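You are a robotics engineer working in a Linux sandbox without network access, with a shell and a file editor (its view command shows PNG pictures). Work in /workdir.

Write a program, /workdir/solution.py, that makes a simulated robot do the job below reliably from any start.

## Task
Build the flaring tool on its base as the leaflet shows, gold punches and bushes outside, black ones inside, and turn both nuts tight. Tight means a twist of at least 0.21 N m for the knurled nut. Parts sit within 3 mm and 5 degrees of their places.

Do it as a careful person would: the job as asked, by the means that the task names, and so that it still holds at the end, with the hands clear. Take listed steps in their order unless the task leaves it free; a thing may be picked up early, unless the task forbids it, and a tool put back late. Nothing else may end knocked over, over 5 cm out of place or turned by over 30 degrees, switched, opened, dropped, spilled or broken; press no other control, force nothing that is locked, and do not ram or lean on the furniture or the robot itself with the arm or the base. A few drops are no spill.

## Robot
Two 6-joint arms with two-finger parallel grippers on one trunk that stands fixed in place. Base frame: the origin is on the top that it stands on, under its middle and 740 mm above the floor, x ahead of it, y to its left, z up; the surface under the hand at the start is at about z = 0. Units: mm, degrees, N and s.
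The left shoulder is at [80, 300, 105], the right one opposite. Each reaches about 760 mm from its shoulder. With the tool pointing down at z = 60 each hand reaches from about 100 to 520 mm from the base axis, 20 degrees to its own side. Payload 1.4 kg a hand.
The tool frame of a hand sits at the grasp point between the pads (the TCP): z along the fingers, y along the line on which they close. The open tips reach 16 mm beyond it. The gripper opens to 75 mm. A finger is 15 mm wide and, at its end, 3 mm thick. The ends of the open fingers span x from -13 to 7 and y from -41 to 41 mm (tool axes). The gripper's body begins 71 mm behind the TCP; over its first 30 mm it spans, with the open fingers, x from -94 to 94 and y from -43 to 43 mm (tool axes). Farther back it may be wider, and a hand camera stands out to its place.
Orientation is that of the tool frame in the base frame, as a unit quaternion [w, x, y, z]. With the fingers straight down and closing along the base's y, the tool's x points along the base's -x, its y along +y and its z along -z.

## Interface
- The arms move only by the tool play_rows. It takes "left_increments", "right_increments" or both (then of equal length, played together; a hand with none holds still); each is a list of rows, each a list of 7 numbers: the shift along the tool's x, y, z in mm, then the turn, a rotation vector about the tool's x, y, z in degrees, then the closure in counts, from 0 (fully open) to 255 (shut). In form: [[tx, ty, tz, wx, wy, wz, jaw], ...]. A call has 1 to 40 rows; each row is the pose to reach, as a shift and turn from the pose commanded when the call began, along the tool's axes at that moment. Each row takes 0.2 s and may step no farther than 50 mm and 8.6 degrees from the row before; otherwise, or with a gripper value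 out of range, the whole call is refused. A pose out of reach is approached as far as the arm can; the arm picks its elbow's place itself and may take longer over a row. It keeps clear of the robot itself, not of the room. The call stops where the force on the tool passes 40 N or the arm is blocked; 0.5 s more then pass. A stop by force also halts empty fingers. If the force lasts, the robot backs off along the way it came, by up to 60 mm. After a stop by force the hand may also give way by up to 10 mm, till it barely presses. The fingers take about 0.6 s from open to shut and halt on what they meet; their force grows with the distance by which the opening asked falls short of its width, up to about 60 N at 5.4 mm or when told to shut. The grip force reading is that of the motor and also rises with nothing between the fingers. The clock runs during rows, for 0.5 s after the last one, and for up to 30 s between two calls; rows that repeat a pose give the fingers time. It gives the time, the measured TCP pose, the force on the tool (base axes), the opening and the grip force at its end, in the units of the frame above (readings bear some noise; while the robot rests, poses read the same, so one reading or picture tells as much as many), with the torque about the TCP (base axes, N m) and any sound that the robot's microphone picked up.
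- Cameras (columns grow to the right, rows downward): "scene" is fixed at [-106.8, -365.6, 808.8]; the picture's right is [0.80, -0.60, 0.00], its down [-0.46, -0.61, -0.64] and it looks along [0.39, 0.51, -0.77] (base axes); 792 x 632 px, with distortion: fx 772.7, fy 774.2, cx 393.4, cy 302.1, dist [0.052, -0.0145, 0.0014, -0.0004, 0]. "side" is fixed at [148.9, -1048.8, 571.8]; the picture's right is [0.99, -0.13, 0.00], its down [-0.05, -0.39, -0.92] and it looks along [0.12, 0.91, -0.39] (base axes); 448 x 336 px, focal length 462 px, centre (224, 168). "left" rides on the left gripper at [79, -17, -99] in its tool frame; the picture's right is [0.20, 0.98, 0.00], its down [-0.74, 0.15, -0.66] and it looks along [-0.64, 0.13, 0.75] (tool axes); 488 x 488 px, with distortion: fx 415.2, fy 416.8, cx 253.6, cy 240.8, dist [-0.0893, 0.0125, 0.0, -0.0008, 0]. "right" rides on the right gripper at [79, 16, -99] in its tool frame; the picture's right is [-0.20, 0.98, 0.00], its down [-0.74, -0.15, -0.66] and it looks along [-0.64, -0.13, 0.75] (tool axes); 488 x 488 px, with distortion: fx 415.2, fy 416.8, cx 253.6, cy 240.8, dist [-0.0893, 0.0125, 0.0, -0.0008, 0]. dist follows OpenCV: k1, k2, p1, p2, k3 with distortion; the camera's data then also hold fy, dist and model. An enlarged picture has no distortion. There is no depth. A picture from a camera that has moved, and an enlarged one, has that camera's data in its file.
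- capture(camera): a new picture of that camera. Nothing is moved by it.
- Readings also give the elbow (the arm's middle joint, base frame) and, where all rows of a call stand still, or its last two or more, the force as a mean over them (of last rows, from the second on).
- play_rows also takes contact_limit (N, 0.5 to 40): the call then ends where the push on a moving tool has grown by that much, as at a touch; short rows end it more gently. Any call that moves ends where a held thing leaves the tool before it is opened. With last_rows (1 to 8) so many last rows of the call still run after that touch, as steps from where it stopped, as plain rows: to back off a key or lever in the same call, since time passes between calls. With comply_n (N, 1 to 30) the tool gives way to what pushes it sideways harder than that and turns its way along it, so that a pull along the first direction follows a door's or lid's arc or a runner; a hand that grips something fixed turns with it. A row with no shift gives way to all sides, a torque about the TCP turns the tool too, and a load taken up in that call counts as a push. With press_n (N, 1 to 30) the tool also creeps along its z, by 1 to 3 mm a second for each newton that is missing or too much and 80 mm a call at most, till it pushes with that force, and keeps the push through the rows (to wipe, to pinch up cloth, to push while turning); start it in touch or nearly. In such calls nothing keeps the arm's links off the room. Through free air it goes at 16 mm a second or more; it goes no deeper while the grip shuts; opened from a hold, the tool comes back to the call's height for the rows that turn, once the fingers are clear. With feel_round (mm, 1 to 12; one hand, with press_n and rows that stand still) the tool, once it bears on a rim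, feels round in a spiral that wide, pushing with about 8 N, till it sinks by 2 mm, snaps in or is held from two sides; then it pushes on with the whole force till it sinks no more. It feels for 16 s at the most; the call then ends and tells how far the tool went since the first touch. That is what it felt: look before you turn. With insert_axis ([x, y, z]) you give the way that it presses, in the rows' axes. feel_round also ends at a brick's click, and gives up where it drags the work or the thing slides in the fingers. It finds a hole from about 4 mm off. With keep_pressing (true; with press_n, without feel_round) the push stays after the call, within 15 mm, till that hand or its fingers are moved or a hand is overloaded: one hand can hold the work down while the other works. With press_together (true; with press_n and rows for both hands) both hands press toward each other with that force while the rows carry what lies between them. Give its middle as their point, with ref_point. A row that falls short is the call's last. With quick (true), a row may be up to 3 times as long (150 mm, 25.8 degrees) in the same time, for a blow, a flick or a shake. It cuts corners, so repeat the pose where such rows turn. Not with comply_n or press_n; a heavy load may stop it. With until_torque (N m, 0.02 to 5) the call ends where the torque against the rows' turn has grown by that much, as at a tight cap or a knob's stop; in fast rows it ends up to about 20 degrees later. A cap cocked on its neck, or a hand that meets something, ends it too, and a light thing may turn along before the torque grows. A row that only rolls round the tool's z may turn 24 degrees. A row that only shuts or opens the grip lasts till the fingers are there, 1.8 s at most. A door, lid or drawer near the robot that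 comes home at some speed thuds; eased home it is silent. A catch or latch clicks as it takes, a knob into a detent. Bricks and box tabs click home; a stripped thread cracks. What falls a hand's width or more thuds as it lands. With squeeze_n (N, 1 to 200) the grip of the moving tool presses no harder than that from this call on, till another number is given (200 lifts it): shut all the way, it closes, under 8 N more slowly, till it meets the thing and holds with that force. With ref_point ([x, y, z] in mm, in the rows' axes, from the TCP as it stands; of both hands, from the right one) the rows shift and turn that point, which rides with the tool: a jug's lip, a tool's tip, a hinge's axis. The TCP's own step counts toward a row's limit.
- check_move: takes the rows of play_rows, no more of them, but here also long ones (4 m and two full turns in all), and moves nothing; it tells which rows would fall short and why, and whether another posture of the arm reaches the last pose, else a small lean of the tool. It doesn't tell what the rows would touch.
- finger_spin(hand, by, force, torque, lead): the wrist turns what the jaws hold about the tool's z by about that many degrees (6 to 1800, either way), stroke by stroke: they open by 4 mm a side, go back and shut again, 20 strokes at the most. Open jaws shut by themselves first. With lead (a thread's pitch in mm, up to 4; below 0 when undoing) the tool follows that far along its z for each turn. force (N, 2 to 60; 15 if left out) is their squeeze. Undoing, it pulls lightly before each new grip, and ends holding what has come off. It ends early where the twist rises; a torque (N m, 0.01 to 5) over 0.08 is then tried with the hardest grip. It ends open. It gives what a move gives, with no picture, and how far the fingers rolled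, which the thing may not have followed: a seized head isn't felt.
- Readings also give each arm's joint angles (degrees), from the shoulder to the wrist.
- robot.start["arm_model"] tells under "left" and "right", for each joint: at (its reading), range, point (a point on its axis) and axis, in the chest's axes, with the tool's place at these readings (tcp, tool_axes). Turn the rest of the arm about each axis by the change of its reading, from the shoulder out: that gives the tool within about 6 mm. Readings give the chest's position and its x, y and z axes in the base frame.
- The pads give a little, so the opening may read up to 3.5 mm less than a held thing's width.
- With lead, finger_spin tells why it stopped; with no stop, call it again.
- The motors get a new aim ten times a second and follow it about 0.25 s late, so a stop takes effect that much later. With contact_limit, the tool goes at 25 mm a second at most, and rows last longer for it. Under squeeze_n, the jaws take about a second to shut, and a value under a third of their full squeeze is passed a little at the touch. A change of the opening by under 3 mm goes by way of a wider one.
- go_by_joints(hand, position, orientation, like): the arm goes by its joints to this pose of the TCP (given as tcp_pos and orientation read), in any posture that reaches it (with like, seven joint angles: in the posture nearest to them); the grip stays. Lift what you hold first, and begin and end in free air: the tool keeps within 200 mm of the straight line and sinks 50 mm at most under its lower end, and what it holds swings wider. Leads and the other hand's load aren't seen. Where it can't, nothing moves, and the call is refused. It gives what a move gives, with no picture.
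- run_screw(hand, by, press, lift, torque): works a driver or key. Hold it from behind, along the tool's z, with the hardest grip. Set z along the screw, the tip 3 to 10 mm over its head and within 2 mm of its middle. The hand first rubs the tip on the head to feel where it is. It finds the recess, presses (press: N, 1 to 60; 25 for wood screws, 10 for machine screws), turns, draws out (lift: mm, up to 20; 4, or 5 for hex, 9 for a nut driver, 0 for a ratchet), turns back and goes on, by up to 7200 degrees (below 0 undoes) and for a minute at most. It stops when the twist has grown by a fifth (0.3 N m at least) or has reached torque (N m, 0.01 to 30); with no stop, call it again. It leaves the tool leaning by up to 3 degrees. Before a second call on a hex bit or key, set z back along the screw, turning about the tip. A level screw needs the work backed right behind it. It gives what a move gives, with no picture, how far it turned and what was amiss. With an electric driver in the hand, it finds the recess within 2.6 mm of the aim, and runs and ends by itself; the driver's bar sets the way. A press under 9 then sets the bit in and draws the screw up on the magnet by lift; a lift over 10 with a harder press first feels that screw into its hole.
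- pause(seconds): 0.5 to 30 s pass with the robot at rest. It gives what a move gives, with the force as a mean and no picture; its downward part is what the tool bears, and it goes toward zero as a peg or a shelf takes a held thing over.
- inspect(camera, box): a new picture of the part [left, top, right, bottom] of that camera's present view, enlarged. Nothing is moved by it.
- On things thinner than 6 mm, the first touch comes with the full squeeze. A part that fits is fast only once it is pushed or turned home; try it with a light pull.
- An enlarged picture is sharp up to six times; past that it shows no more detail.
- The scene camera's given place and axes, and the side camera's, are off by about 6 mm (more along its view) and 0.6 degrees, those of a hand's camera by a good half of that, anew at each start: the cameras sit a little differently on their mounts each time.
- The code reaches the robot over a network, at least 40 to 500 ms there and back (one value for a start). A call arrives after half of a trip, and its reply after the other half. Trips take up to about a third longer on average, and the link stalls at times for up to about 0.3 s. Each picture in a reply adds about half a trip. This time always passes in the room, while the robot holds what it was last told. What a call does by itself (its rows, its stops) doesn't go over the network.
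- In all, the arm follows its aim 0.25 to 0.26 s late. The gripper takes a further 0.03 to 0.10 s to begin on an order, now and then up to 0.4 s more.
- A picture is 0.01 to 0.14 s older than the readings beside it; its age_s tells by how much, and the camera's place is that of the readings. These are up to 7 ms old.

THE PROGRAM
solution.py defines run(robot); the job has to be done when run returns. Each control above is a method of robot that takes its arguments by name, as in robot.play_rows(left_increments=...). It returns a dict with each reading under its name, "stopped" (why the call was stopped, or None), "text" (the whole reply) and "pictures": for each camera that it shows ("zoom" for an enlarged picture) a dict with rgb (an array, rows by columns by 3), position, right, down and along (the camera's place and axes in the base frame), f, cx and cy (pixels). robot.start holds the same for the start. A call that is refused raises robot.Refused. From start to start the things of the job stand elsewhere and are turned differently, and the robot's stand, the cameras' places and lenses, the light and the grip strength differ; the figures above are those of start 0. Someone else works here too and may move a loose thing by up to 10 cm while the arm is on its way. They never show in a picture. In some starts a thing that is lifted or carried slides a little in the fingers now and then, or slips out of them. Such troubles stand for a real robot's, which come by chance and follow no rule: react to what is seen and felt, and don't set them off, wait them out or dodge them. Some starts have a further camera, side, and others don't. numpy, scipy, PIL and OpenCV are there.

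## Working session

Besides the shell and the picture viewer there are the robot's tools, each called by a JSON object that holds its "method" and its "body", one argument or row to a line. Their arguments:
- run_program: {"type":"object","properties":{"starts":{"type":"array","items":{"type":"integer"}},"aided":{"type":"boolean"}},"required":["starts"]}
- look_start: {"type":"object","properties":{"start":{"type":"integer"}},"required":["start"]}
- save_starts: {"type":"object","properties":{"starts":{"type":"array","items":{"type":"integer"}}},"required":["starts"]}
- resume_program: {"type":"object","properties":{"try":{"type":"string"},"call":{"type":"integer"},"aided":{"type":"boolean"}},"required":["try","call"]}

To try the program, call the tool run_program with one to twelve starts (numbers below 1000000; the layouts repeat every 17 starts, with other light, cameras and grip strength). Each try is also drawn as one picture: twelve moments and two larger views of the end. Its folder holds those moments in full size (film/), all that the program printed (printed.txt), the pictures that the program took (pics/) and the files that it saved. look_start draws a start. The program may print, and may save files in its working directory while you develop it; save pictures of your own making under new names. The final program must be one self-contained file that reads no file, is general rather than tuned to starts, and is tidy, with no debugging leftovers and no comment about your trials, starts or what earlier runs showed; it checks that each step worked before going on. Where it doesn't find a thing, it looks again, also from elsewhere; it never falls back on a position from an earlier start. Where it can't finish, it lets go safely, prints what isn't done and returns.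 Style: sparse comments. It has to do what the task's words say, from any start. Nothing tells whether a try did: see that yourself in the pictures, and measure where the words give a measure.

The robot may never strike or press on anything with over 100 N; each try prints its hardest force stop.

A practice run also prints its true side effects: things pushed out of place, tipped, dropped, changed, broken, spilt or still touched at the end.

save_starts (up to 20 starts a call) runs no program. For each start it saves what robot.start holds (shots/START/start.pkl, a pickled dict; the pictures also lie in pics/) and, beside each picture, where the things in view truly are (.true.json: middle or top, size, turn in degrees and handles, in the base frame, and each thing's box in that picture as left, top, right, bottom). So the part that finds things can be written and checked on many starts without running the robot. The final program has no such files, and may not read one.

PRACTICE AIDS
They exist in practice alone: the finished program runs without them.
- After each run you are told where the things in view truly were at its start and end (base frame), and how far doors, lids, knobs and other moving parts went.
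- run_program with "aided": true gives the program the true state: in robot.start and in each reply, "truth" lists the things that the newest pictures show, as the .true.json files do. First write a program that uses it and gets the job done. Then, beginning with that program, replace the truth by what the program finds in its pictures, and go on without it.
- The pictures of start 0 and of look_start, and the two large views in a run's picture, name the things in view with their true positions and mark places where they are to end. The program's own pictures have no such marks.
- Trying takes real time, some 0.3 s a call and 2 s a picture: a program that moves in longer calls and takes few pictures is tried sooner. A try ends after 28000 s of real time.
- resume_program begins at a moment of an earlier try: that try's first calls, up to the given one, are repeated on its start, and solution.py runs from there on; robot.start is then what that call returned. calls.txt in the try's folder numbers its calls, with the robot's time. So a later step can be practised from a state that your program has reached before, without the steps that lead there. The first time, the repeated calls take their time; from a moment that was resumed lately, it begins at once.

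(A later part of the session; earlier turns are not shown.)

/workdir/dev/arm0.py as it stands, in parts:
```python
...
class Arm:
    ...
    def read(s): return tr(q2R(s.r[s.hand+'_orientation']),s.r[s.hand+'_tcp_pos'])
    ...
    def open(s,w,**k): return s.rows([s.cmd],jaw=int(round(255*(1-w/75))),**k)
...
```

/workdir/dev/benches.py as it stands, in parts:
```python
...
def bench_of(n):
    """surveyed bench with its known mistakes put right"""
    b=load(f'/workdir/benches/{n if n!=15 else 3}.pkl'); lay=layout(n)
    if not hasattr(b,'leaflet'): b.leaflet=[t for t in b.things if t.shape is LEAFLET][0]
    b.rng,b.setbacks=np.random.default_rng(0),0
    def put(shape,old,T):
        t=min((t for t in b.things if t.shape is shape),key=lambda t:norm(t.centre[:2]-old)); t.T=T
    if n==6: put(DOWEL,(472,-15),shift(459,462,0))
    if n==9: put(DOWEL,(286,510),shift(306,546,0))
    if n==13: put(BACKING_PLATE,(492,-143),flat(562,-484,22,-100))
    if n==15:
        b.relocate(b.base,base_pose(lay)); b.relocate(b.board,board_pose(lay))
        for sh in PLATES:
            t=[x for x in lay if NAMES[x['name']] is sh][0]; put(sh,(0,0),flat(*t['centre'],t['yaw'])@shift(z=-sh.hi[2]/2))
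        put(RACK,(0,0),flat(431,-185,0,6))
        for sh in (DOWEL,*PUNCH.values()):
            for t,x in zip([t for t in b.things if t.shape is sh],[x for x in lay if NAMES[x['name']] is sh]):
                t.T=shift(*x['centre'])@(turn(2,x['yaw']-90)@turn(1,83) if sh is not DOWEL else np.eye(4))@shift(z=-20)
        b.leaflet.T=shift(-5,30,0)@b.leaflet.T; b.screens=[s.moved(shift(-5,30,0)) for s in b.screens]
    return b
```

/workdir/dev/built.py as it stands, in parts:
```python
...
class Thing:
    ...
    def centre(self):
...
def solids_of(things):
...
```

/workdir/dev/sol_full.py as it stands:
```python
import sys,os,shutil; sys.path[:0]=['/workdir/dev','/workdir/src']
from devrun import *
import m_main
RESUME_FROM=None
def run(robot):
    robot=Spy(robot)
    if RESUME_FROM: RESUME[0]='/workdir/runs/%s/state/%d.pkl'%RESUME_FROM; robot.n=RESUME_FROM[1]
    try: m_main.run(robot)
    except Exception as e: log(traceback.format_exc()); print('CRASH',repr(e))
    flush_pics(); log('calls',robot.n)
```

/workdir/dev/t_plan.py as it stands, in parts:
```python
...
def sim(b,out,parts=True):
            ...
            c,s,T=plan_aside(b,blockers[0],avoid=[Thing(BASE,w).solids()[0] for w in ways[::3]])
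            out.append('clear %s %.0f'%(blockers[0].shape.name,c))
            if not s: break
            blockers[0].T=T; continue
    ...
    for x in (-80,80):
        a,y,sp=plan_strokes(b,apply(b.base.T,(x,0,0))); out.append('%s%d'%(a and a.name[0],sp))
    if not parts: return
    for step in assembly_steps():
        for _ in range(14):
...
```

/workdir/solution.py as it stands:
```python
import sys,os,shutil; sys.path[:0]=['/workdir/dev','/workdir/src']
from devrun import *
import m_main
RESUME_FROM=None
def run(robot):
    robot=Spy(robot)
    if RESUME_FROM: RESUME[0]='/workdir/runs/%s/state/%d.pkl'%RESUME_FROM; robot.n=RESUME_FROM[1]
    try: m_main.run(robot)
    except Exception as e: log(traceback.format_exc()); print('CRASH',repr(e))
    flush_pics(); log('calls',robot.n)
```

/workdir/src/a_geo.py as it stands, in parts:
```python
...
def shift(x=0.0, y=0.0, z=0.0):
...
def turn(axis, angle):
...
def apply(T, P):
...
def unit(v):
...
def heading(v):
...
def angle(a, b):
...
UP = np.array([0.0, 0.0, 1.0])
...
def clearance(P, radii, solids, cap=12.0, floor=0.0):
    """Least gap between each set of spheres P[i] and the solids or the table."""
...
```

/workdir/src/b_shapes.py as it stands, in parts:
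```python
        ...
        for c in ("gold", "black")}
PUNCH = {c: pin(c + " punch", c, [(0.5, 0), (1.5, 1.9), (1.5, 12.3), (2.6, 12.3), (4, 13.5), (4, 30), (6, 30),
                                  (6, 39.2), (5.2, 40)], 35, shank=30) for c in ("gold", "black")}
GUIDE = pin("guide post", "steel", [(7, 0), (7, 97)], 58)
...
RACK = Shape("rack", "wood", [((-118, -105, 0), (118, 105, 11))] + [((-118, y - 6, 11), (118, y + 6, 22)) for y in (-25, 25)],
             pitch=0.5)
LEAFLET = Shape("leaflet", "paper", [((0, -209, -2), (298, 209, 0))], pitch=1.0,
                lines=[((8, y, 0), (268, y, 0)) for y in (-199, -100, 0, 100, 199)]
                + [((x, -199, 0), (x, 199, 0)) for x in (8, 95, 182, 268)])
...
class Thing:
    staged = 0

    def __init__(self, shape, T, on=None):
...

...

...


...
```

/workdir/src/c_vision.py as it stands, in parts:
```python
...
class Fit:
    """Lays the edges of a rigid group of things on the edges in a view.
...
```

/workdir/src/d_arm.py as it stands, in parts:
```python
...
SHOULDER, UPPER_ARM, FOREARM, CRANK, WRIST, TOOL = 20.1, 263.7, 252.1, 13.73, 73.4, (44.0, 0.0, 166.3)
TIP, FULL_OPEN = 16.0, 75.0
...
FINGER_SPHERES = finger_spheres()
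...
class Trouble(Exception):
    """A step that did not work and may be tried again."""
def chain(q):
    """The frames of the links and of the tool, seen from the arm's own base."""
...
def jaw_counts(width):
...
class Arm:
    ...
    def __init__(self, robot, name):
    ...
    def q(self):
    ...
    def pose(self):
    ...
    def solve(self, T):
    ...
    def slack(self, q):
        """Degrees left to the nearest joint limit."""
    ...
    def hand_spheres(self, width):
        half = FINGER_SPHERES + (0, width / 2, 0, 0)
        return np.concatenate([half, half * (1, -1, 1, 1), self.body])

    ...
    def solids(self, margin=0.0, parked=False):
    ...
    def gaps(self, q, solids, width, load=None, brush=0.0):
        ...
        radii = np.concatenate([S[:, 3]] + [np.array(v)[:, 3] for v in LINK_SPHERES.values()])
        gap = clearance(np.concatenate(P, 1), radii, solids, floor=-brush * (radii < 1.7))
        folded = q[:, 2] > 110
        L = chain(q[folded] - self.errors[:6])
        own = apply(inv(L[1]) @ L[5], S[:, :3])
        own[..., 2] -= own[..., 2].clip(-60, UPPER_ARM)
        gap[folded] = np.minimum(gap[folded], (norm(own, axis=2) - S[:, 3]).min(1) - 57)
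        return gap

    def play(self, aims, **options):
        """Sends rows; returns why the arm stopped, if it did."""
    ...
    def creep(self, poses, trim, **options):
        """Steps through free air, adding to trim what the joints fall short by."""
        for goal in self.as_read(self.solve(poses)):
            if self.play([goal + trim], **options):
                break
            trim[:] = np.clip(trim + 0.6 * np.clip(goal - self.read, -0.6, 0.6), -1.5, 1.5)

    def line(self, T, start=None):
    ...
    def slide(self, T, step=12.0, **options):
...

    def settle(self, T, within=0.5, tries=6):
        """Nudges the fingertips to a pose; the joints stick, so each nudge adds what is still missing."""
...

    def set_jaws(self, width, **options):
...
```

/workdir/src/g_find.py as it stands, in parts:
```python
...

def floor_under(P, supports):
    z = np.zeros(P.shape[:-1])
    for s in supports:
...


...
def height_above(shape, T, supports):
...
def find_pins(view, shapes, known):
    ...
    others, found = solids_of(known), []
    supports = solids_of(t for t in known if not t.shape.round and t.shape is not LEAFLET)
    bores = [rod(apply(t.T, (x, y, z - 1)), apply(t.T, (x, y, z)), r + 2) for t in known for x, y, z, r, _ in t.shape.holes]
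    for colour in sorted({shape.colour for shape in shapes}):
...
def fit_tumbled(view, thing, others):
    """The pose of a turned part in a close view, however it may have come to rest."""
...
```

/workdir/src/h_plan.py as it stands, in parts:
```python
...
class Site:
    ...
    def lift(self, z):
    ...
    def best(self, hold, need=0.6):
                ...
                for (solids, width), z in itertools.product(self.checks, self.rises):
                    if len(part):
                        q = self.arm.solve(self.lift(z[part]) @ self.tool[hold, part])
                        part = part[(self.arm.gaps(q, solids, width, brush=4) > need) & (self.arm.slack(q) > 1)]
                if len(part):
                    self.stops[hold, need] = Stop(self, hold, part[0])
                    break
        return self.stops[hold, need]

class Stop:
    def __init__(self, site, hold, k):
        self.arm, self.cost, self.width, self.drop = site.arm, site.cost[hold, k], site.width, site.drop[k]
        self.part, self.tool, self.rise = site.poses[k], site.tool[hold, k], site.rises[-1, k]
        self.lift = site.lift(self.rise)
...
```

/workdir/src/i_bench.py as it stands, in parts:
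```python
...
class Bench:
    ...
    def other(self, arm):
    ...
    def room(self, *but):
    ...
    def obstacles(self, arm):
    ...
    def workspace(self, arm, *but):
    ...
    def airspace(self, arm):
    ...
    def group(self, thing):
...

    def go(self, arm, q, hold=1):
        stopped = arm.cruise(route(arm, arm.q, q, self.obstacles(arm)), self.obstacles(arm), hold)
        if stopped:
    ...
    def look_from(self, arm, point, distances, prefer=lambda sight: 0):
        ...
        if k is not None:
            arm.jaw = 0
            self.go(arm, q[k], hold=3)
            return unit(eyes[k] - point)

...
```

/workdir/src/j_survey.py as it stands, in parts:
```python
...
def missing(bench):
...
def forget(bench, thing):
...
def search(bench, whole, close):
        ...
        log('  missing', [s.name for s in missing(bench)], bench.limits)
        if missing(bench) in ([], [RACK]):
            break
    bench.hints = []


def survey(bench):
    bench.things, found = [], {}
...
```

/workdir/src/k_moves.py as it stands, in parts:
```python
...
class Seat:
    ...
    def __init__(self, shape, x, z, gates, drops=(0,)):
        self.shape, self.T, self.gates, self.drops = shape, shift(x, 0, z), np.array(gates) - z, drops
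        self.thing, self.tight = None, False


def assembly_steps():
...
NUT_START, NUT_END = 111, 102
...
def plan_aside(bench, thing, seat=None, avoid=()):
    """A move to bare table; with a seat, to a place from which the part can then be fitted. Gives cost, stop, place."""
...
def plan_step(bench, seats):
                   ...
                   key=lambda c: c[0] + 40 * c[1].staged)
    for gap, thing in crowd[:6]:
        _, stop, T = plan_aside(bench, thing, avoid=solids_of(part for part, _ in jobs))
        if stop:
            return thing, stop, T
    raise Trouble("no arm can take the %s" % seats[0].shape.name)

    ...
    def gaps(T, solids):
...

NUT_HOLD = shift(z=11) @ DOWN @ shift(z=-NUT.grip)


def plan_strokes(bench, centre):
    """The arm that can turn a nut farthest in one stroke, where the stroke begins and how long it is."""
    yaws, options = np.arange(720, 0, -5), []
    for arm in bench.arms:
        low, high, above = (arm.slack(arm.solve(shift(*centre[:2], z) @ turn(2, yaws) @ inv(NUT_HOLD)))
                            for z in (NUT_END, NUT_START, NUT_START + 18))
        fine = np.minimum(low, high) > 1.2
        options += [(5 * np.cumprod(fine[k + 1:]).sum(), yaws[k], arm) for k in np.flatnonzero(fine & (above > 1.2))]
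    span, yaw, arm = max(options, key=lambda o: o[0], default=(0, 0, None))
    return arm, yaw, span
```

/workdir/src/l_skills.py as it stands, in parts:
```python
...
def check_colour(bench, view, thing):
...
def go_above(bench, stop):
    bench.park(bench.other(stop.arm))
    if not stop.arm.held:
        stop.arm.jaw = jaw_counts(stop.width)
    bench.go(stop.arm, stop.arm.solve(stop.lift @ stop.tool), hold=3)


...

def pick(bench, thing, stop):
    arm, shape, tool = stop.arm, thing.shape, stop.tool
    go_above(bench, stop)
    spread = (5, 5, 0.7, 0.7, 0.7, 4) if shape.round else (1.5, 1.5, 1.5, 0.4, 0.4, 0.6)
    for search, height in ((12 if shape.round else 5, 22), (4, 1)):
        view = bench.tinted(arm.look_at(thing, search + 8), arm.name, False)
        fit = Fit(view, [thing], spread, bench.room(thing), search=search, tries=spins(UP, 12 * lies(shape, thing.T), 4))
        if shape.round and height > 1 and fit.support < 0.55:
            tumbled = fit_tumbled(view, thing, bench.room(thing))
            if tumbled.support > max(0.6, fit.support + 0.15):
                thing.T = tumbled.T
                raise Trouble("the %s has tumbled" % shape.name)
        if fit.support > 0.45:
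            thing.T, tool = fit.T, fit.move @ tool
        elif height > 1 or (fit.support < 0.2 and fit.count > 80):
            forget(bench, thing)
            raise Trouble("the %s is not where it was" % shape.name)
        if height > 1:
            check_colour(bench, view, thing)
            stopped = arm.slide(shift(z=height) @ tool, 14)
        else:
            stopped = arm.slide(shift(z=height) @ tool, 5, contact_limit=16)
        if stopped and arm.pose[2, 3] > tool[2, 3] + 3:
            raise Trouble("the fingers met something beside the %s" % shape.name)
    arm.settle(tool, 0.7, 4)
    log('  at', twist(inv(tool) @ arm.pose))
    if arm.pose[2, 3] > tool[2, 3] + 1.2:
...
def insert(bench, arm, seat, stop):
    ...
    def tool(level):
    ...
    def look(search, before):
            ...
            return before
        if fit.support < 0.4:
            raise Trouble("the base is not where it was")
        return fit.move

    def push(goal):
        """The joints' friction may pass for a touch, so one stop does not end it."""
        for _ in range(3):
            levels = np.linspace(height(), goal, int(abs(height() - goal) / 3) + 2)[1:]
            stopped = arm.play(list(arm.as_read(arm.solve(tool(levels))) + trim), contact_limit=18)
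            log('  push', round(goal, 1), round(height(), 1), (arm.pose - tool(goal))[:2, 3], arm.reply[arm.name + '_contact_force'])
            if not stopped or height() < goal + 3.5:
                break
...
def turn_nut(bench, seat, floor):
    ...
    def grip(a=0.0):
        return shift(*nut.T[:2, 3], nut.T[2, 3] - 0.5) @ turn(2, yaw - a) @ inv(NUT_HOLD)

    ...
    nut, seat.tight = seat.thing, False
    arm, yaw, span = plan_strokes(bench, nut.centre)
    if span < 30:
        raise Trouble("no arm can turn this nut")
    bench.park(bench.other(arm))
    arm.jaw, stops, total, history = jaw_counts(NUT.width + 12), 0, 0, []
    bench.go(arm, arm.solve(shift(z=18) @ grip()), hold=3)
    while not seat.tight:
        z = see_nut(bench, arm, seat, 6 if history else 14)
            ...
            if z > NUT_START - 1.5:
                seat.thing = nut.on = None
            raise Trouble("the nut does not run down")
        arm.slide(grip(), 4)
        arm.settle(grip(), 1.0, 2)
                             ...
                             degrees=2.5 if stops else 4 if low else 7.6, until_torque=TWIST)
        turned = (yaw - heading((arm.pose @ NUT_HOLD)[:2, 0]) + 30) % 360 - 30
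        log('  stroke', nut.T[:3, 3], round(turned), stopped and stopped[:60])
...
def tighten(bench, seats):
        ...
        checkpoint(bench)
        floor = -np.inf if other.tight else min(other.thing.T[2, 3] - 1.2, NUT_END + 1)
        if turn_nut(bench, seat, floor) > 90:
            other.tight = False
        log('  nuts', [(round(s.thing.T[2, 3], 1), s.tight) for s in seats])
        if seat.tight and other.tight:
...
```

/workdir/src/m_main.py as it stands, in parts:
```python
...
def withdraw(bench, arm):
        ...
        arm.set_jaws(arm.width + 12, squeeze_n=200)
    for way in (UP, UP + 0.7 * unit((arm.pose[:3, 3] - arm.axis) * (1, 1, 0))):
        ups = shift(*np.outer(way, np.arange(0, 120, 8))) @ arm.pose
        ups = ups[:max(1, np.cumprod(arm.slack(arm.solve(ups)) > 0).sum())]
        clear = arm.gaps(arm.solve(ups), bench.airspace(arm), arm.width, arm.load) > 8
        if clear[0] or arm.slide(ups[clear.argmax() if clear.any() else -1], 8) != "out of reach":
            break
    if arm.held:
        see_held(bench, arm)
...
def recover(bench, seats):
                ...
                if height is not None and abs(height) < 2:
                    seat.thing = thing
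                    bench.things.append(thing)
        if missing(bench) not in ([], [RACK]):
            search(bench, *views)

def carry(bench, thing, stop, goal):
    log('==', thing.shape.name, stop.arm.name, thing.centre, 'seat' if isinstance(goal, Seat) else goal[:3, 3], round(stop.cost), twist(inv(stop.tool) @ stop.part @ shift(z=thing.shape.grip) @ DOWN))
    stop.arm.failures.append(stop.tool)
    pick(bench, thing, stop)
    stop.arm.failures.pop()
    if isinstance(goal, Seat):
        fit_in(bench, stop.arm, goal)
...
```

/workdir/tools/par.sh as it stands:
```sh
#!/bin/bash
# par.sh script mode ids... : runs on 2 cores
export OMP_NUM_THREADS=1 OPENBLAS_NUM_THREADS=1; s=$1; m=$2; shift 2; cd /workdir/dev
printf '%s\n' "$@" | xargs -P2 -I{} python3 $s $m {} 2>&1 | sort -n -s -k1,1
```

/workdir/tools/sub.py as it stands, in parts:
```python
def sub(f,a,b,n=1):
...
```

```bash
cd /workdir; cat tools/sub.py; PYTHONPATH=tools python3 - <<'E'
from sub import sub
# A: nut levels
sub('src/k_moves.py','''        self.thing, self.tight = None, False

''','''        self.put(None)

    def put(self, thing):
        """For a nut, level is how far down it has run, and zero is what the arm's camera reads too high."""
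        self.thing, self.tight, self.level, self.zero = thing, False, self.T[2, 3], None

''')
sub('src/l_skills.py','''    seat.thing = thing


def drag''','''    seat.put(thing)


def drag''')
sub('src/m_main.py','''                    seat.thing = thing
''','''                    seat.put(thing)
''')
sub('src/l_skills.py','''    if fit.support < 0.4:
        seat.thing = None
        forget(bench, nut)
        raise Trouble("the nut is not where it was")
    nut.T = shift(*fit.T[:3, 3])
    return nut.T[2, 3]
''','''    if fit.support < 0.4:
        if seat.level > NUT_START - 1.5:
            seat.put(None)
            forget(bench, nut)
        raise Trouble("the nut is not where it was")
    nut.T = shift(*fit.T[:3, 3])
    if seat.zero is None:
        seat.zero = nut.T[2, 3] - NUT_START
    seat.level = nut.T[2, 3] - seat.zero
    return seat.level
''')
sub('src/l_skills.py','''@ turn(2, yaw - a) @ inv(NUT_HOLD)''','''@ turn(2, yaw - a) @ inv(hold)''')
sub('src/l_skills.py','''    arm, yaw, span = plan_strokes(bench, nut.centre)
''','''    arm, hold, yaw, span = plan_strokes(bench, nut.centre)
''')
sub('src/l_skills.py','''    arm.jaw, stops, total, history = jaw_counts(NUT.width + 12), 0, 0, []
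    bench.go(arm, arm.solve(shift(z=18) @ grip()), hold=3)
''','''    stops, total, history = 0, 0, []
    bench.go(arm, arm.solve(shift(z=18) @ grip()), 3, NUT.width + 12)
''')
sub('src/l_skills.py','''                seat.thing = nut.on = None
''','''                nut.on = None
                seat.put(None)
''')
sub('src/l_skills.py','''heading((arm.pose @ NUT_HOLD)[:2, 0])''','''heading((arm.pose @ hold)[:2, 0])''')
sub('src/l_skills.py','''min(other.thing.T[2, 3] - 1.2, NUT_END + 1)''','''min(other.level - 1.2, NUT_END + 1.5)''')
sub('src/l_skills.py','''(round(s.thing.T[2, 3], 1), s.tight)''','''(round(s.level, 1), s.zero and round(s.zero, 1), s.tight)''')
# B: leaning strokes
s=open('src/k_moves.py').read(); i=s.index('NUT_HOLD = ')
open('src/k_moves.py','w').write(s[:i]+'''def plan_strokes(bench, centre):
    """The arm and the hold that turn a nut farthest in one stroke, where the stroke begins and how long it is."""
    yaws, options = np.arange(720, 0, -5), [(None, None, 0, 0, np.inf)]
    for arm, lean in itertools.product(bench.arms, range(-24, 25, 8)):
        hold = shift(z=11) @ turn(1, lean) @ DOWN @ shift(z=-NUT.grip)
        low, high, above = (arm.solve(shift(*centre[:2], z) @ turn(2, yaws) @ inv(hold))
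                            for z in (NUT_END, NUT_START, NUT_START + 18))
        fine = np.minimum(arm.slack(low), arm.slack(high)) > 1.2
        if fine.any():
            fine[fine] = arm.gaps(low[fine], bench.workspace(arm, *bench.group(bench.base)), NUT.width + 12) > 0
        options += [(arm, hold, yaws[k], 5 * np.cumprod(fine[k + 1:]).sum(), abs(lean))
                    for k in np.flatnonzero(fine & (arm.slack(above) > 1.2))]
    return max(options, key=lambda o: o[3] / (1 + o[4] / 16))[:4]
''')
sub('dev/t_plan.py',"""a,y,sp=plan_strokes(b,apply(b.base.T,(x,0,0))); out.append('%s%d'%(a and a.name[0],sp))""","""a,h,y,sp=plan_strokes(b,apply(b.base.T,(x,0,0))); out.append('%s%d/%d'%(a and a.name[0],sp,angle(h[:3,2],-UP) if a else 0))""")
# C: pick
sub('src/l_skills.py','''        if shape.round and height > 1 and fit.support < 0.55:
            tumbled = fit_tumbled(view, thing, bench.room(thing))
            if tumbled.support > max(0.6, fit.support + 0.15):
                thing.T = tumbled.T
                raise Trouble("the %s has tumbled" % shape.name)
        if fit.support > 0.45:
            thing.T, tool = fit.T, fit.move @ tool
        elif height > 1 or (fit.support < 0.2 and fit.count > 80):
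            forget(bench, thing)
            raise Trouble("the %s is not where it was" % shape.name)
        if height > 1:
            check_colour(bench, view, thing)
            stopped = arm.slide(shift(z=height) @ tool, 14)
        else:
            stopped = arm.slide(shift(z=height) @ tool, 5, contact_limit=16)
        if stopped and arm.pose[2, 3] > tool[2, 3] + 3:
            raise Trouble("the fingers met something beside the %s" % shape.name)
    arm.settle(tool, 0.7, 4)
''','''        if fit.support > 0.55 or (confirm(bench, view, fit) if first and shape.round else fit.support > 0.45):
            thing.T, tool = fit.T, fit.move @ tool
        elif first or (fit.support < 0.2 and fit.count > 80):
            forget(bench, thing)
            raise Trouble("the %s is not where it was" % shape.name)
        if first:
            check_colour(bench, view, thing)
            stopped = arm.slide(shift(z=22) @ tool, 14)
        else:
            stopped = (arm.slide(shift(z=6) @ tool, 5, contact_limit=16)
                       or arm.creep(shift(z=np.array([4, 2.5, 1.2, 0])) @ tool, np.zeros(6), contact_limit=16))
        if stopped and arm.pose[2, 3] > tool[2, 3] + 3:
            raise Trouble("the fingers met something beside the %s" % shape.name)
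''')
sub('src/l_skills.py','''    for search, height in ((12 if shape.round else 5, 22), (4, 1)):
''','''    for first, search in ((True, 12 if shape.round else 5), (False, 4)):
''')
sub('src/l_skills.py','''def pick(bench, thing, stop):
''','''def confirm(bench, view, fit):
    """Whether a doubtful fit of a turned part is right; the part may have tumbled instead."""
    thing = fit.things[0]
    others = bench.room(thing)
    freer = Fit(view, [Thing(thing.shape, fit.T)], (4, 4, 5, 1, 1, 1), others, reach=1.5)
    tumbled = fit_tumbled(view, thing, others)
    if tumbled.support > max(0.6, fit.support + 0.15, freer.support + 0.1):
        height = height_above(thing.shape, tumbled.T, supports_among(bench.things))
        sight = thing.centre - view.eye
        thing.T = shift(*sight / -sight[2] * height * (height < 8)) @ tumbled.T
        raise Trouble("the %s has tumbled" % thing.shape.name)
    return fit.support > 0.45 or (fit.support > 0.35 and freer.support > 0.65)


def pick(bench, thing, stop):
''')
sub('src/g_find.py','''    supports = solids_of(t for t in known if not t.shape.round and t.shape is not LEAFLET)
''','''    supports = supports_among(known)
''')
sub('src/g_find.py','''def floor_under(P, supports):
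''','''def supports_among(things):
    return [s for t in things if not t.shape.round and t.shape is not LEAFLET for s in t.solids() if not s.rounded]


def floor_under(P, supports):
''')
sub('src/d_arm.py','''            if self.play([goal + trim], **options):
                break
            trim[:] = np.clip(trim + 0.6 * np.clip(goal - self.read, -0.6, 0.6), -1.5, 1.5)
''','''            stopped = self.play([goal + trim], **options)
            if stopped:
                return stopped
            trim[:] = np.clip(trim + 0.6 * np.clip(goal - self.read, -0.6, 0.6), -1.5, 1.5)
''')
E
grep -n "supports" src/*.py
```

```text
def sub(f,a,b,n=1):
    f=f if f.startswith('/') else '/workdir/'+f
    s=open(f).read(); assert s.count(a)>=1,(f,a); open(f,'w').write(s.replace(a,b,n))
src/g_find.py:147:def supports_among(things):
src/g_find.py:151:def floor_under(P, supports):
src/g_find.py:153:    for s in supports:
src/g_find.py:168:def height_above(shape, T, supports):
src/g_find.py:170:    return (P[..., 2] - floor_under(P, supports)).min(-1)
src/g_find.py:181:def pin_guesses(view, shape, blob, corner, supports):
src/g_find.py:186:    near = [s for s in supports if min(s.distance(view.ground(uv, z)) for z in (10, 40)) < 22]
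src/g_find.py:233:    supports = supports_among(known)
src/g_find.py:244:                for overlap, T in pin_guesses(view, shape, blob, corner, supports):
src/l_skills.py:70:        height = height_above(thing.shape, tumbled.T, supports_among(bench.things))
```

```bash
cd /workdir; PYTHONPATH=tools python3 - <<'E'
from sub import sub
sub('src/g_find.py','''    return [s for t in things if not t.shape.round and t.shape is not LEAFLET for s in t.solids() if not s.rounded]
''','''    return solids_of(t for t in things if not t.shape.round and t.shape is not LEAFLET)
''')
sub('src/l_skills.py','''(height < 8))''','''(abs(height) < 8))''')
sub('src/b_shapes.py','''[(0.5, 0), (1.5, 1.9), (1.5, 12.3), (2.6, 12.3), (4, 13.5), (4, 30), (6, 30),
                                  (6, 39.2), (5.2, 40)], 35''','''[(0.5, 0), (1.45, 1.9), (1.45, 12.1), (2.6, 12.1), (3.92, 13.4), (3.92, 30.1),
                                  (5.92, 30.1), (5.92, 39.2), (5.15, 40)], 35''')
sub('src/b_shapes.py','''    staged = 0
''','''    staged = misses = 0
''')
sub('src/m_main.py','''    stop.arm.failures.append(stop.tool)
    pick(bench, thing, stop)
    stop.arm.failures.pop()
''','''    if thing.misses > 2 and thing.on is None:
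        forget(bench, thing)
        raise Trouble("the %s may not lie as it was seen" % thing.shape.name)
    stop.arm.failures.append(stop.tool)
    thing.misses += 1
    pick(bench, thing, stop)
    stop.arm.failures.pop()
    thing.misses = 0
''')
# D
sub('src/k_moves.py','''    for gap, thing in crowd[:6]:
        _, stop, T = plan_aside(bench, thing, avoid=solids_of(part for part, _ in jobs))
        if stop:
            return thing, stop, T
    raise Trouble''','''    for thing in [t for gap, t in crowd if gap < 110 and t.staged < 3][:6]:
        _, stop, T = plan_aside(bench, thing, avoid=solids_of(part for part, _ in jobs))
        if stop:
            return thing, stop, T
    for part in dict(jobs):
        if part.on is None:
            forget(bench, part)
    raise Trouble''')
# E
sub('src/j_survey.py','''        if missing(bench) in ([], [RACK]):
            break
    bench.hints = []
''','''        if missing(bench) in ([], [RACK]):
            break
    else:
        bench.refuted = []
    bench.hints = []
''')
# G
sub('src/d_arm.py','''        half = FINGER_SPHERES + (0, width / 2, 0, 0)
''','''        half = np.concatenate([FINGER_SPHERES + (0, w / 2, 0, 0) for w in np.atleast_1d(width)])
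''')
sub('src/d_arm.py','''.min(1) - 57)''','''.min(1) - 64)''')
sub('src/d_arm.py','''    def settle(self, T, within=0.5, tries=6):''','''    def rise_clear(self, solids, width, need):
        """Goes up until it is clear of these solids with the jaws at one or several widths."""
        for way in (UP, UP + 0.7 * unit((self.pose[:3, 3] - self.axis) * (1, 1, 0))):
            ups = shift(*np.outer(way, np.arange(0, 120, 8))) @ self.pose
            ups = ups[:max(1, np.cumprod(self.slack(self.solve(ups)) > 0).sum())]
            gaps = self.gaps(self.solve(ups), solids, width, self.load)
            k = (gaps.clip(0, need) + 0.01 * np.arange(len(ups)) * (gaps.max() < need)).argmax()
            if k == 0 or self.slide(ups[k], 8) != "out of reach":
                break

    def settle(self, T, within=0.5, tries=6):''')
sub('src/m_main.py','''    for way in (UP, UP + 0.7 * unit((arm.pose[:3, 3] - arm.axis) * (1, 1, 0))):
        ups = shift(*np.outer(way, np.arange(0, 120, 8))) @ arm.pose
        ups = ups[:max(1, np.cumprod(arm.slack(arm.solve(ups)) > 0).sum())]
        clear = arm.gaps(arm.solve(ups), bench.airspace(arm), arm.width, arm.load) > 8
        if clear[0] or arm.slide(ups[clear.argmax() if clear.any() else -1], 8) != "out of reach":
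            break
''','''    arm.rise_clear(bench.airspace(arm), arm.width, 8)
''')
sub('src/i_bench.py','''    def go(self, arm, q, hold=1):
''','''    def go(self, arm, q, hold=1, width=None):
        if width and jaw_counts(width) != arm.jaw:
            arm.rise_clear(self.obstacles(arm), np.linspace(arm.width, width, 4), 2)
            arm.set_jaws(width)
''')
sub('src/i_bench.py','''            arm.jaw = 0
            self.go(arm, q[k], hold=3)
''','''            self.go(arm, q[k], 3, FULL_OPEN)
''')
sub('src/l_skills.py','''    if not stop.arm.held:
        stop.arm.jaw = jaw_counts(stop.width)
    bench.go(stop.arm, stop.arm.solve(stop.lift @ stop.tool), hold=3)
''','''    bench.go(stop.arm, stop.arm.solve(stop.lift @ stop.tool), 3, None if stop.arm.held else stop.width)
''')
E
grep -n "\.jaw\b" src/*.py; grep -n "settle" src/*.py; time tools/par.sh t_plan.py drag 0 1 2 3 4 5 6 7 8 9 10 11 12 13 14 15 16
```

```text
src/d_arm.py:97:        self.jaw, self.held, self.grasp, self.load, self.failures = 0, None, None, None, []
src/d_arm.py:210:            self.take(self.robot.play_rows(**{self.name + "_increments": [r + [self.jaw] for r in rows]}, **options))
src/d_arm.py:299:        self.jaw = jaw_counts(width)
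src/i_bench.py:52:        if width and jaw_counts(width) != arm.jaw:
src/m_main.py:14:    if not arm.held and arm.jaw == 255:
src/d_arm.py:284:    def settle(self, T, within=0.5, tries=6):
src/l_skills.py:121:    """Where to put the held part; at worst it is set down as it is held, to settle by itself."""
src/l_skills.py:324:        arm.settle(grip(), 1.0, 2)
0 drag l lean -20 (263,106,148)>(195,102,177) 86>0 awk 0 t0 l240/0 l205/0
1 clear die plate 8 clear black punch 13 clear gold punch 12 drag r lean -20 (474,-115,59)>(202,-89,-13) 707>26 awk 26 t19 r245/0 r240/0
2 clear gold punch 13 clear gold punch 12 drag l lean -20 (377,119,90)>(205,59,14) 248>0 awk 0 t15 l240/0 l235/0
3 clear punch plate 8 drag l lean -20 (433,155,74)>(216,-1,29) 419>53 drag l lean -20 (216,-1,29)>(218,12,42) 53>0 awk 0 t8 r245/0 l240/0
4 drag r lean -15 (430,-171,-2)>(195,-100,-19) 458>30 awk 30 t1 r245/0 r245/0
5 drag r lean -15 (272,43,176)>(160,-42,-139) 144>25 awk 25 t1 l240/0 r245/0
6 drag r lean -20 (312,92,77)>(263,36,52) 111>4 awk 4 t1 r240/0 l235/0
7 clear gold punch 14 drag l lean -25 (457,50,97)>(211,41,-171) 643>35 awk 35 t11 l190/7 l240/0
8 clear die plate 9 drag r lean -30 (494,-76,104)>(234,-73,-172) 863>72 drag r lean -15 (234,-73,-172)>(185,-79,-172) 72>9 awk 9 t6 r240/0 r235/0
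9 clear die plate 9 drag l lean -20 (391,208,93)>(215,20,39) 197>0 awk 0 t5 l240/0 l240/0
10 drag l lean -20 (359,113,49)>(215,70,13) 194>0 awk 0 t1 l245/0 l235/0
11 clear die plate 8 clear black punch 12 drag r lean -25 (478,-100,106)>(207,-61,-179) 759>31 awk 31 t13 r235/0 r240/0
12 clear dowel 5 drag l lean -25 (463,-45,102)>(195,55,167) 695>36 awk 36 t8 l240/0 l240/0
13 clear punch plate 8 drag r lean -25 (518,-135,93)>(275,-174,2) 903>142 clear punch plate 8 drag r lean -20 (275,-174,2)>(181,-24,-62) 142>11 awk 11 t8 l245/0 r240/0
14 awk 0 t0 l240/0 l240/0
15 clear punch plate 8 clear die plate 7 drag l lean -20 (454,166,-85)>(249,-3,-148) 506>94 drag l lean -20 (249,-3,-148)>(244,16,-125) 94>0 awk 0 t10 l235/0 r240/0
16 drag l lean -25 (262,56,14)>(256,72,37) 77>0 awk 0 t0 l240/0 l240/0
real	1m5.791s
user	2m0.572s
sys	0m2.400s
```

```bash
cd /workdir; time timeout 570 tools/par.sh t_plan.py all 7 3 4 13 0 5 9 12 15 16 1 2 6 8 10 11 14 | cut -c1-900
```

```text
Traceback (most recent call last):
  File "/workdir/dev/t_plan.py", line 44, in <module>
    try: sim(b,out,parts)
         ~~~^^^^^^^^^^^^^
  File "/workdir/dev/t_plan.py", line 28, in sim
    t0=time.time(); thing,stop,goal=plan_step(b,seats)
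                                    ~~~~~~~~~^^^^^^^^^
  File "/workdir/src/k_moves.py", line 138, in plan_step
    forget(bench, part)
    ~~~~~~^^^^^^^^^^^^^
  File "/workdir/src/j_survey.py", line 145, in forget
    bench.hints.append(thing.centre)
    ^^^^^^^^^^^
AttributeError: 'Bench' object has no attribute 'hints'. Did you mean: 'things'?
0 drag l lean -20 (263,106,148)>(195,102,177) 86>0 awk 0 t0 l240/0 l205/0 do:L0/2/2 do:L0/3/2 dipl:R-10/3/5 blbu:L-10/2/2 blbu:L-10/2/2 gobu:L-10/2/3 gobu:L-10/2/2 co:L15/3/11 co:L-20/2/13 sp:L-25/2/3 sp:L-25/3/4 pupl:L20/5/4 blpu:L60/7/10 gopu:L60/3/10 blpu:L55/15/8 gopu:L65/14/11 bapl:R30/8/5 nu:L-20/2/3 nu:L-25/2/3
1 clear die plate 8 clear black punch 13 clear gold punch 12 drag r lean -20 (474,-115,59)>(202,-89,-13) 707>26 awk 26 t19 r245/0 r240/0 do:L0/2/2 do:L0/2/3 dipl:R-10/2/4 blbu:L-10/2/2 blbu:L-15/2/2 gobu:L-10/2/2 gobu:L-10/2/5 co:L-15/2/13 co:L-20/2/14 sp:L-20/3/3 sp:L-30/2/3 pupl:R10/3/6 blpu:L-70/3/14 gopu:L50/8/7 gopu:L-80/9/19 blpu:L-85/9/23 bapl:R-5/3/5 nu:L-25/3/3 nu:L-25/2/3
2 clear gold punch 13 clear gold punch 12 drag l lean -20 (377,119,90)>(205,59,14) 248>0 awk 0 t14 l240/0 l235/0 do:L0/3/2 do:L10/4/2 dipl:R-10/2/4 blbu:L-10/2/2 blbu:L-10/2/2 gobu:L-10/2/2 gobu:L-10/2/3 co:L15/3/11 co:L20/3/6 sp:L-20/3/3 sp:L-25/2/3 pupl:R-20/5/4 gopu:L55/8/9 t12 blpu:R35/16/5 gopu:R-80/8/19 [blpu:L-120/16 (632,434,55)>(255,-50,-30) t6] blpu:R-65/4/12 bapl:R-7/14/6 nu:L-10/4/4 nu:L-20/3/3
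3 clear punch plate 8 drag l lean -20 (433,155,74)>(216,-1,29) 419>53 drag l lean -20 (216,-1,29)>(218,12,42) 53>0 awk 0 t8 r245/0 l240/0 do:L0/2/2 do:L0/2/2 dipl:R-10/2/4 blbu:L0/2/2 blbu:L0/2/4 gobu:L0/2/2 gobu:L0/2/2 co:L15/3/8 co:L15/3/4 sp:L-20/2/3 sp:L-20/2/3 pupl:L5/2/6 blpu:R60/3/10 gopu:L50/8/10 blpu:L-50/11/9 gopu:L-70/9/16 bapl:R-15/3/3 nu:L-10/2/4 nu:L-10/3/3
4 drag r lean -15 (430,-171,-2)>(195,-100,-19) 458>30 awk 30 t1 r245/0 r245/0 do:L15/4/3 do:L5/2/4 [dipl:L21/4 (185,-261,39)>(455,375,119) t15] dipl:L-10/3/5 blbu:L-15/2/2 blbu:L-15/2/2 gobu:L-10/2/2 gobu:L10/3/6 co:R20/7/5 co:L-15/2/13 sp:L-20/2/3 sp:L-30/2/3 pupl:R-11/2/3 gopu:R45/9/7 gopu:L-50/8/9 blpu:L-75/4/16 blpu:R-50/13/9 bapl:R0/2/4 nu:L-20/2/3 nu:L-25/2/3
5 drag r lean -15 (272,43,176)>(160,-42,-139) 144>25 awk 25 t1 l240/0 r245/0 do:L0/2/2 do:L-40/3/3 dipl:R-10/2/4 blbu:L0/2/2 blbu:L-5/2/2 gobu:L0/2/2 gobu:L0/2/2 co:L15/3/4 co:L15/3/9 sp:L-20/2/3 sp:L-20/2/3 pupl:R-10/2/3 gopu:L-50/8/7 t11 [blpu:L-95/2 (141,108,-134)>(330,50,-59) t23] blpu:R-50/6/9 [blpu:R95/8 (227,184,140)>(305,-75,-90) t26] blpu:R60/4/10 [gopu:L65/2 (564,274,-153)>(405,450,119) t9] gopu:L-55/6/10 bapl:R-10/4/3 nu:L-10/4/3 nu:L-15/2/3
6 drag r lean -20 (312,92,77)>(263,36,52) 111>4 awk 4 t0 r240/0 l235/0 do:L0/3/2 do:L0/4/2 dipl:R-15/4/4 blbu:L-10/2/2 blbu:L-5/2/2 gobu:L-10/2/3 gobu:L-5/2/2 co:L15/3/5 co:L20/3/4 sp:L-20/2/3 sp:L-20/2/3 pupl:R-15/3/3 blpu:L45/10/7 blpu:R55/5/10 gopu:R-65/4/12 gopu:R60/15/10 bapl:R-15/3/3 nu:L-10/2/4 nu:L-10/3/3
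8 clear die plate 9 drag r lean -30 (494,-76,104)>(234,-73,-172) 863>72 drag r lean -15 (234,-73,-172)>(185,-79,-172) 72>9 awk 9 t5 r240/0 r235/0 do:L5/3/4 do:L0/3/3 dipl:R-10/3/4 blbu:L-15/2/2 blbu:L-15/2/3 gobu:L-15/2/4 gobu:L-10/2/3 co:L-20/2/13 co:L-20/3/13 sp:L-30/3/3 sp:L-25/3/3 pupl:R-15/3/4 blpu:L-50/7/9 gopu:L-70/5/15 gopu:R-70/5/16 blpu:L-55/16/10 bapl:R20/3/4 nu:L-30/3/3 nu:L-20/3/3
9 clear die plate 9 drag l lean -20 (391,208,93)>(215,20,39) 197>0 awk 0 t5 l240/0 l240/0 do:L5/5/3 do:L0/3/2 dipl:R-10/2/4 blbu:L-10/2/2 blbu:L-10/2/2 gobu:L-10/2/2 gobu:L-10/2/2 co:L15/3/9 co:L15/3/4 sp:L-20/2/3 sp:L-20/2/3 pupl:R-15/3/3 blpu:L-20/3/4 gopu:L50/10/11 t12 gopu:R45/15/5 blpu:L-75/3/21 bapl:R-15/3/3 nu:L-10/3/4 nu:L-20/2/3
10 drag l lean -20 (359,113,49)>(215,70,13) 194>0 awk 0 t1 l245/0 l235/0 do:L0/2/2 do:L0/2/2 dipl:R-10/2/4 blbu:L-5/2/2 blbu:L-5/2/2 gobu:L-5/2/2 gobu:L0/2/2 co:L15/3/10 co:L15/3/6 sp:L-20/2/3 sp:L-20/2/3 pupl:L-15/3/4 gopu:L45/9/7 gopu:L50/9/7 blpu:L55/12/10 [blpu:L80/32 (537,425,124)>(254,-50,180) t12] blpu:L-55/6/11 bapl:R10/4/5 nu:L-10/3/3 nu:L-20/2/3
11 clear die plate 8 clear black punch 12 drag r lean -25 (478,-100,106)>(207,-61,-179) 759>31 awk 31 t13 r235/0 r240/0 do:L0/2/3 do:L5/4/2 dipl:R-10/2/4 blbu:L-10/2/2 blbu:L-10/2/2 gobu:L-10/2/3 gobu:L-10/2/2 co:L-15/2/13 co:L-20/2/13 sp:L-25/2/3 sp:L-20/2/3 pupl:R20/3/5 blpu:R50/7/7 gopu:L-50/8/8 gopu:R55/12/9 blpu:R-70/5/19 bapl:R0/3/4 nu:L-25/2/3 nu:L-10/3/4
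12 clear dowel 5 drag l lean -25 (463,-45,102)>(195,55,167) 695>36 awk 36 t8 l240/0 l240/0 do:R0/2/2 do:L0/2/2 dipl:R-11/3/5 blbu:L-5/2/2 blbu:L-5/2/2 gobu:L-5/2/3 gobu:L-5/2/2 co:L-15/2/13 co:L-15/2/13 sp:L-20/2/3 sp:L-20/2/3 pupl:R10/2/7 gopu:L60/4/10 blpu:L60/11/10 t8 gopu:L-75/8/22 blpu:L-65/22/13 bapl:R10/3/6 nu:L-10/3/3 nu:L-10/3/3
13 clear punch plate 8 drag r lean -25 (518,-135,93)>(275,-174,2) 903>142 clear punch plate 8 drag r lean -20 (275,-174,2)>(181,-24,-62) 142>11 awk 11 t9 l245/0 r240/0 do:L0/6/2 do:L-40/3/4 dipl:R-5/2/2 blbu:L-10/2/2 blbu:L-10/2/2 gobu:L-5/2/2 gobu:L-10/2/5 co:L-15/2/13 co:L-20/2/13 sp:L-20/3/3 sp:L-25/2/3 pupl:L-15/2/3 gopu:L60/4/10 gopu:L-50/10/7 t8 blpu:L-80/12/19 [blpu:L-115/4 (490,31,27)>(305,0,-59) t14] blpu:R-50/6/9 bapl:R-31/9/5 nu:L-20/3/3 nu:L-25/2/3
14 awk 0 t0 l240/0 l240/0 do:L0/2/2 do:L0/2/2 dipl:R-10/2/4 blbu:L0/2/2 blbu:L0/2/3 gobu:L0/2/2 gobu:L0/2/2 co:L15/3/8 co:L15/3/4 sp:L-20/2/3 sp:L-20/2/3 pupl:R-15/2/3 gopu:L-75/5/18 blpu:L-80/7/21 [blpu:L70/16 (625,371,-110)>(330,450,150) t10] blpu:L-50/6/9 [gopu:L85/7 (550,353,-73)>(355,450,150) t12] gopu:L-50/7/9 bapl:R-20/4/3 nu:L-10/3/3 nu:L-10/3/3
15 clear punch plate 8 clear die plate 7 drag l lean -20 (454,166,-85)>(249,-3,-148) 506>94 drag l lean -20 (249,-3,-148)>(244,16,-125) 94>0 awk 0 t13 l235/0 r240/0 do:L0/2/2 do:L0/2/2 dipl:R-10/2/4 blbu:L15/6/4 gobu:L10/5/4 gobu:L0/3/2 [co:L0/3 (261,287,-5)>(405,175,0) t5] [co:L0/2 (266,339,-5)>(155,125,0) t4] FAIL no arm can take the black bush
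16 drag l lean -25 (262,56,14)>(256,72,37) 77>0 awk 0 t0 l240/0 l240/0 do:L-40/5/4 do:L0/2/2 dipl:R-10/2/4 blbu:L-10/2/2 blbu:L-10/2/2 gobu:L-10/2/2 gobu:L-10/2/2 co:L20/3/5 co:L20/4/4 sp:L-25/3/3 sp:L-25/3/3 pupl:R-20/4/3 blpu:L45/12/8 t9 gopu:L-70/4/15 blpu:L-55/14/10 gopu:L-80/22/23 bapl:R-25/5/3 nu:L-20/3/3 nu:L-25/3/3
real	5m46.279s
user	10m17.393s
sys	0m13.330s
```

```bash
cd /workdir; PYTHONPATH=tools python3 - <<'E'
from sub import sub
sub('src/d_arm.py','''        gap = clearance(np.concatenate(P, 1), radii, solids, floor=-brush * (radii < 1.7))
        folded = q[:, 2] > 110
        L = chain(q[folded] - self.errors[:6])
        own = apply(inv(L[1]) @ L[5], S[:, :3])
        own[..., 2] -= own[..., 2].clip(-60, UPPER_ARM)
        gap[folded] = np.minimum(gap[folded], (norm(own, axis=2) - S[:, 3]).min(1) - 64)
        return gap
''','''        return np.minimum(clearance(np.concatenate(P, 1), radii, solids, floor=-brush * (radii < 1.7)), self.own_gaps(q, S))

    def own_gaps(self, q, spheres):
        """Clearance between spheres in the tool frame and the upper arm."""
        gap, folded = np.full(q.shape[:-1], np.inf), q[..., 2] > 110
        L = chain(q[folded] - self.errors[:6])
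        own = apply(inv(L[1]) @ L[5], spheres[:, :3])
        own[..., 2] -= own[..., 2].clip(-60, UPPER_ARM)
        gap[folded] = (norm(own, axis=2) - spheres[:, 3]).min(1) - 57
        return gap
''')
sub('src/h_plan.py','''                if len(part):
                    self.stops[hold, need] = Stop(self, hold, part[0])
                    break
''','''                if len(part):
                    q = self.arm.solve(self.lift(self.rises[:, part]) @ self.tool[hold, part])
                    own = self.arm.own_gaps(q, self.arm.hand_spheres(self.width)).min(0)
                    cost = self.cost[hold, part] + 2.5 * np.maximum(9 - own, 0)
                    self.stops[hold, need] = Stop(self, hold, part[cost.argmin()], cost.min())
                    break
''')
sub('src/h_plan.py','''    def __init__(self, site, hold, k):
        self.arm, self.cost, self.width, self.drop = site.arm, site.cost[hold, k], site.width, site.drop[k]
''','''    def __init__(self, site, hold, k, cost):
        self.arm, self.cost, self.width, self.drop = site.arm, cost, site.width, site.drop[k]
''')
sub('dev/benches.py',"""    b.rng,b.setbacks=np.random.default_rng(0),0
""","""    b.rng,b.setbacks,b.hints=np.random.default_rng(0),0,[]
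""")
E
python3 - <<'E'
import sys; sys.path[:0]=['/workdir/dev']
from benches import *
print(np.multiply.outer((0,0),np.ones((6,3))).shape)
E
time timeout 570 tools/par.sh t_plan.py all 7 15 5 3 | cut -c1-900
```

```text
(2, 6, 3)
3 clear punch plate 8 drag l lean -20 (433,155,74)>(216,-1,29) 419>53 drag l lean -20 (216,-1,29)>(218,12,42) 53>0 awk 0 t6 r245/0 l240/0 do:L0/2/2 do:L0/2/2 dipl:R-10/2/4 blbu:L0/2/2 blbu:L0/2/4 gobu:L0/2/2 gobu:L0/2/2 co:L15/3/8 co:L15/3/4 sp:L-20/2/3 sp:L-20/2/3 pupl:L5/2/6 blpu:R60/3/10 gopu:L50/8/10 blpu:L-50/11/9 gopu:L-70/9/16 bapl:R-15/3/3 nu:L-10/2/4 nu:L-10/3/3
5 drag r lean -20 (272,43,176)>(160,-42,-139) 144>25 awk 25 t0 l240/0 r245/0 do:L0/2/2 do:L-40/3/3 dipl:R-10/2/4 blbu:L0/2/2 blbu:L-5/2/2 gobu:L0/2/2 gobu:L0/2/2 co:L15/3/4 co:L15/3/9 sp:L-20/2/3 sp:L-20/2/3 pupl:R-10/2/3 gopu:L-50/8/7 [blpu:L-95/2 (141,108,-134)>(330,50,-59) t13] blpu:R-50/6/9 [blpu:R95/8 (227,184,140)>(305,-75,-90) t13] blpu:R60/4/10 [gopu:L65/2 (564,274,-153)>(405,450,119) t5] gopu:L-55/6/10 bapl:R-10/4/3 nu:L-10/4/3 nu:L-15/2/3
7 clear gold punch 14 drag l lean -25 (457,50,97)>(211,41,-171) 643>35 awk 35 t9 l190/7 l240/0 do:L0/5/2 do:L0/2/2 dipl:R-10/3/4 blbu:L-10/2/2 blbu:L-10/2/2 gobu:L-10/2/3 gobu:L-10/2/2 co:L15/3/9 co:L-20/2/13 sp:L-25/2/3 sp:L-25/2/3 pupl:R-15/3/3 blpu:L50/8/8 gopu:L55/10/9 [blpu:L-95/8 (474,209,42)>(230,-75,-90) t12] blpu:R-50/10/8 [gopu:L110/39 (157,379,-168)>(180,-75,0) t12] gopu:R-65/4/13 bapl:R-15/4/3 nu:L-20/2/3 nu:L-25/2/3
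15 clear punch plate 8 clear die plate 7 drag l lean -20 (454,166,-85)>(249,-3,-148) 506>94 drag l lean -20 (249,-3,-148)>(244,16,-125) 94>0 awk 0 t9 l235/0 r240/0 do:L0/2/2 do:L0/2/2 dipl:R-10/2/4 blbu:L15/6/4 gobu:L15/6/4 gobu:L0/3/2 [blbu:L20/17 (158,296,-5)>(155,50,0) t12] blbu:L-5/2/5 co:L15/3/4 co:L15/3/7 sp:L-20/2/3 sp:L-20/2/3 pupl:L10/2/5 blpu:L-50/8/9 blpu:R60/3/10 gopu:L-50/9/9 gopu:L-50/13/9 bapl:R-30/11/3 nu:L-10/2/3 nu:L-10/2/4
real	1m30.035s
user	2m43.275s
sys	0m3.017s
```

```bash
cd /workdir; tools/par.sh t_go.py x 0 3; python3 tools/build.py dev/built.py; python3 -m pyflakes dev/built.py 2>&1 | head; cp -r src old/src_034; cp dev/sol_full.py solution.py
```

```text
Traceback (most recent call last):
  File "/workdir/dev/t_go.py", line 11, in <module>
    thing,stop,goal=plan_step(b,st[0])
                    ~~~~~~~~~^^^^^^^^^
  File "/workdir/src/k_moves.py", line 118, in plan_step
    direct.append((*plan_direct(bench, thing, seat), thing, seat))
                    ~~~~~~~~~~~^^^^^^^^^^^^^^^^^^^^
  File "/workdir/src/k_moves.py", line 62, in plan_direct
    return best_pair([(pick_site(bench, arm, thing, G, thing.T), seat_site(bench, arm, thing, G, seat))
                       ~~~~~~~~~^^^^^^^^^^^^^^^^^^^^^^^^^^^^^^^
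  File "/workdir/src/k_moves.py", line 40, in pick_site
    return Site(arm, thing.shape, G, T, max(PICK_RISE, on_base * (POST_TOP + HOVER - T[2, 3])), room, 12,
  File "/workdir/src/h_plan.py", line 56, in __init__
    for failure in arm.failures:
                   ^^^^^^^^^^^^
AttributeError: 'Arm' object has no attribute 'failures'
Traceback (most recent call last):
  File "/workdir/dev/t_go.py", line 11, in <module>
    thing,stop,goal=plan_step(b,st[0])
                    ~~~~~~~~~^^^^^^^^^
  File "/workdir/src/k_moves.py", line 118, in plan_step
    direct.append((*plan_direct(bench, thing, seat), thing, seat))
                    ~~~~~~~~~~~^^^^^^^^^^^^^^^^^^^^
  File "/workdir/src/k_moves.py", line 62, in plan_direct
    return best_pair([(pick_site(bench, arm, thing, G, thing.T), seat_site(bench, arm, thing, G, seat))
                       ~~~~~~~~~^^^^^^^^^^^^^^^^^^^^^^^^^^^^^^^
  File "/workdir/src/k_moves.py", line 40, in pick_site
    return Site(arm, thing.shape, G, T, max(PICK_RISE, on_base * (POST_TOP + HOVER - T[2, 3])), room, 12,
  File "/workdir/src/h_plan.py", line 56, in __init__
    for failure in arm.failures:
                   ^^^^^^^^^^^^
AttributeError: 'Arm' object has no attribute 'failures'
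2378 lines; long: [257, 1856, 2347]
unused: []
twice: []
python3.13: No module named pyflakes
```

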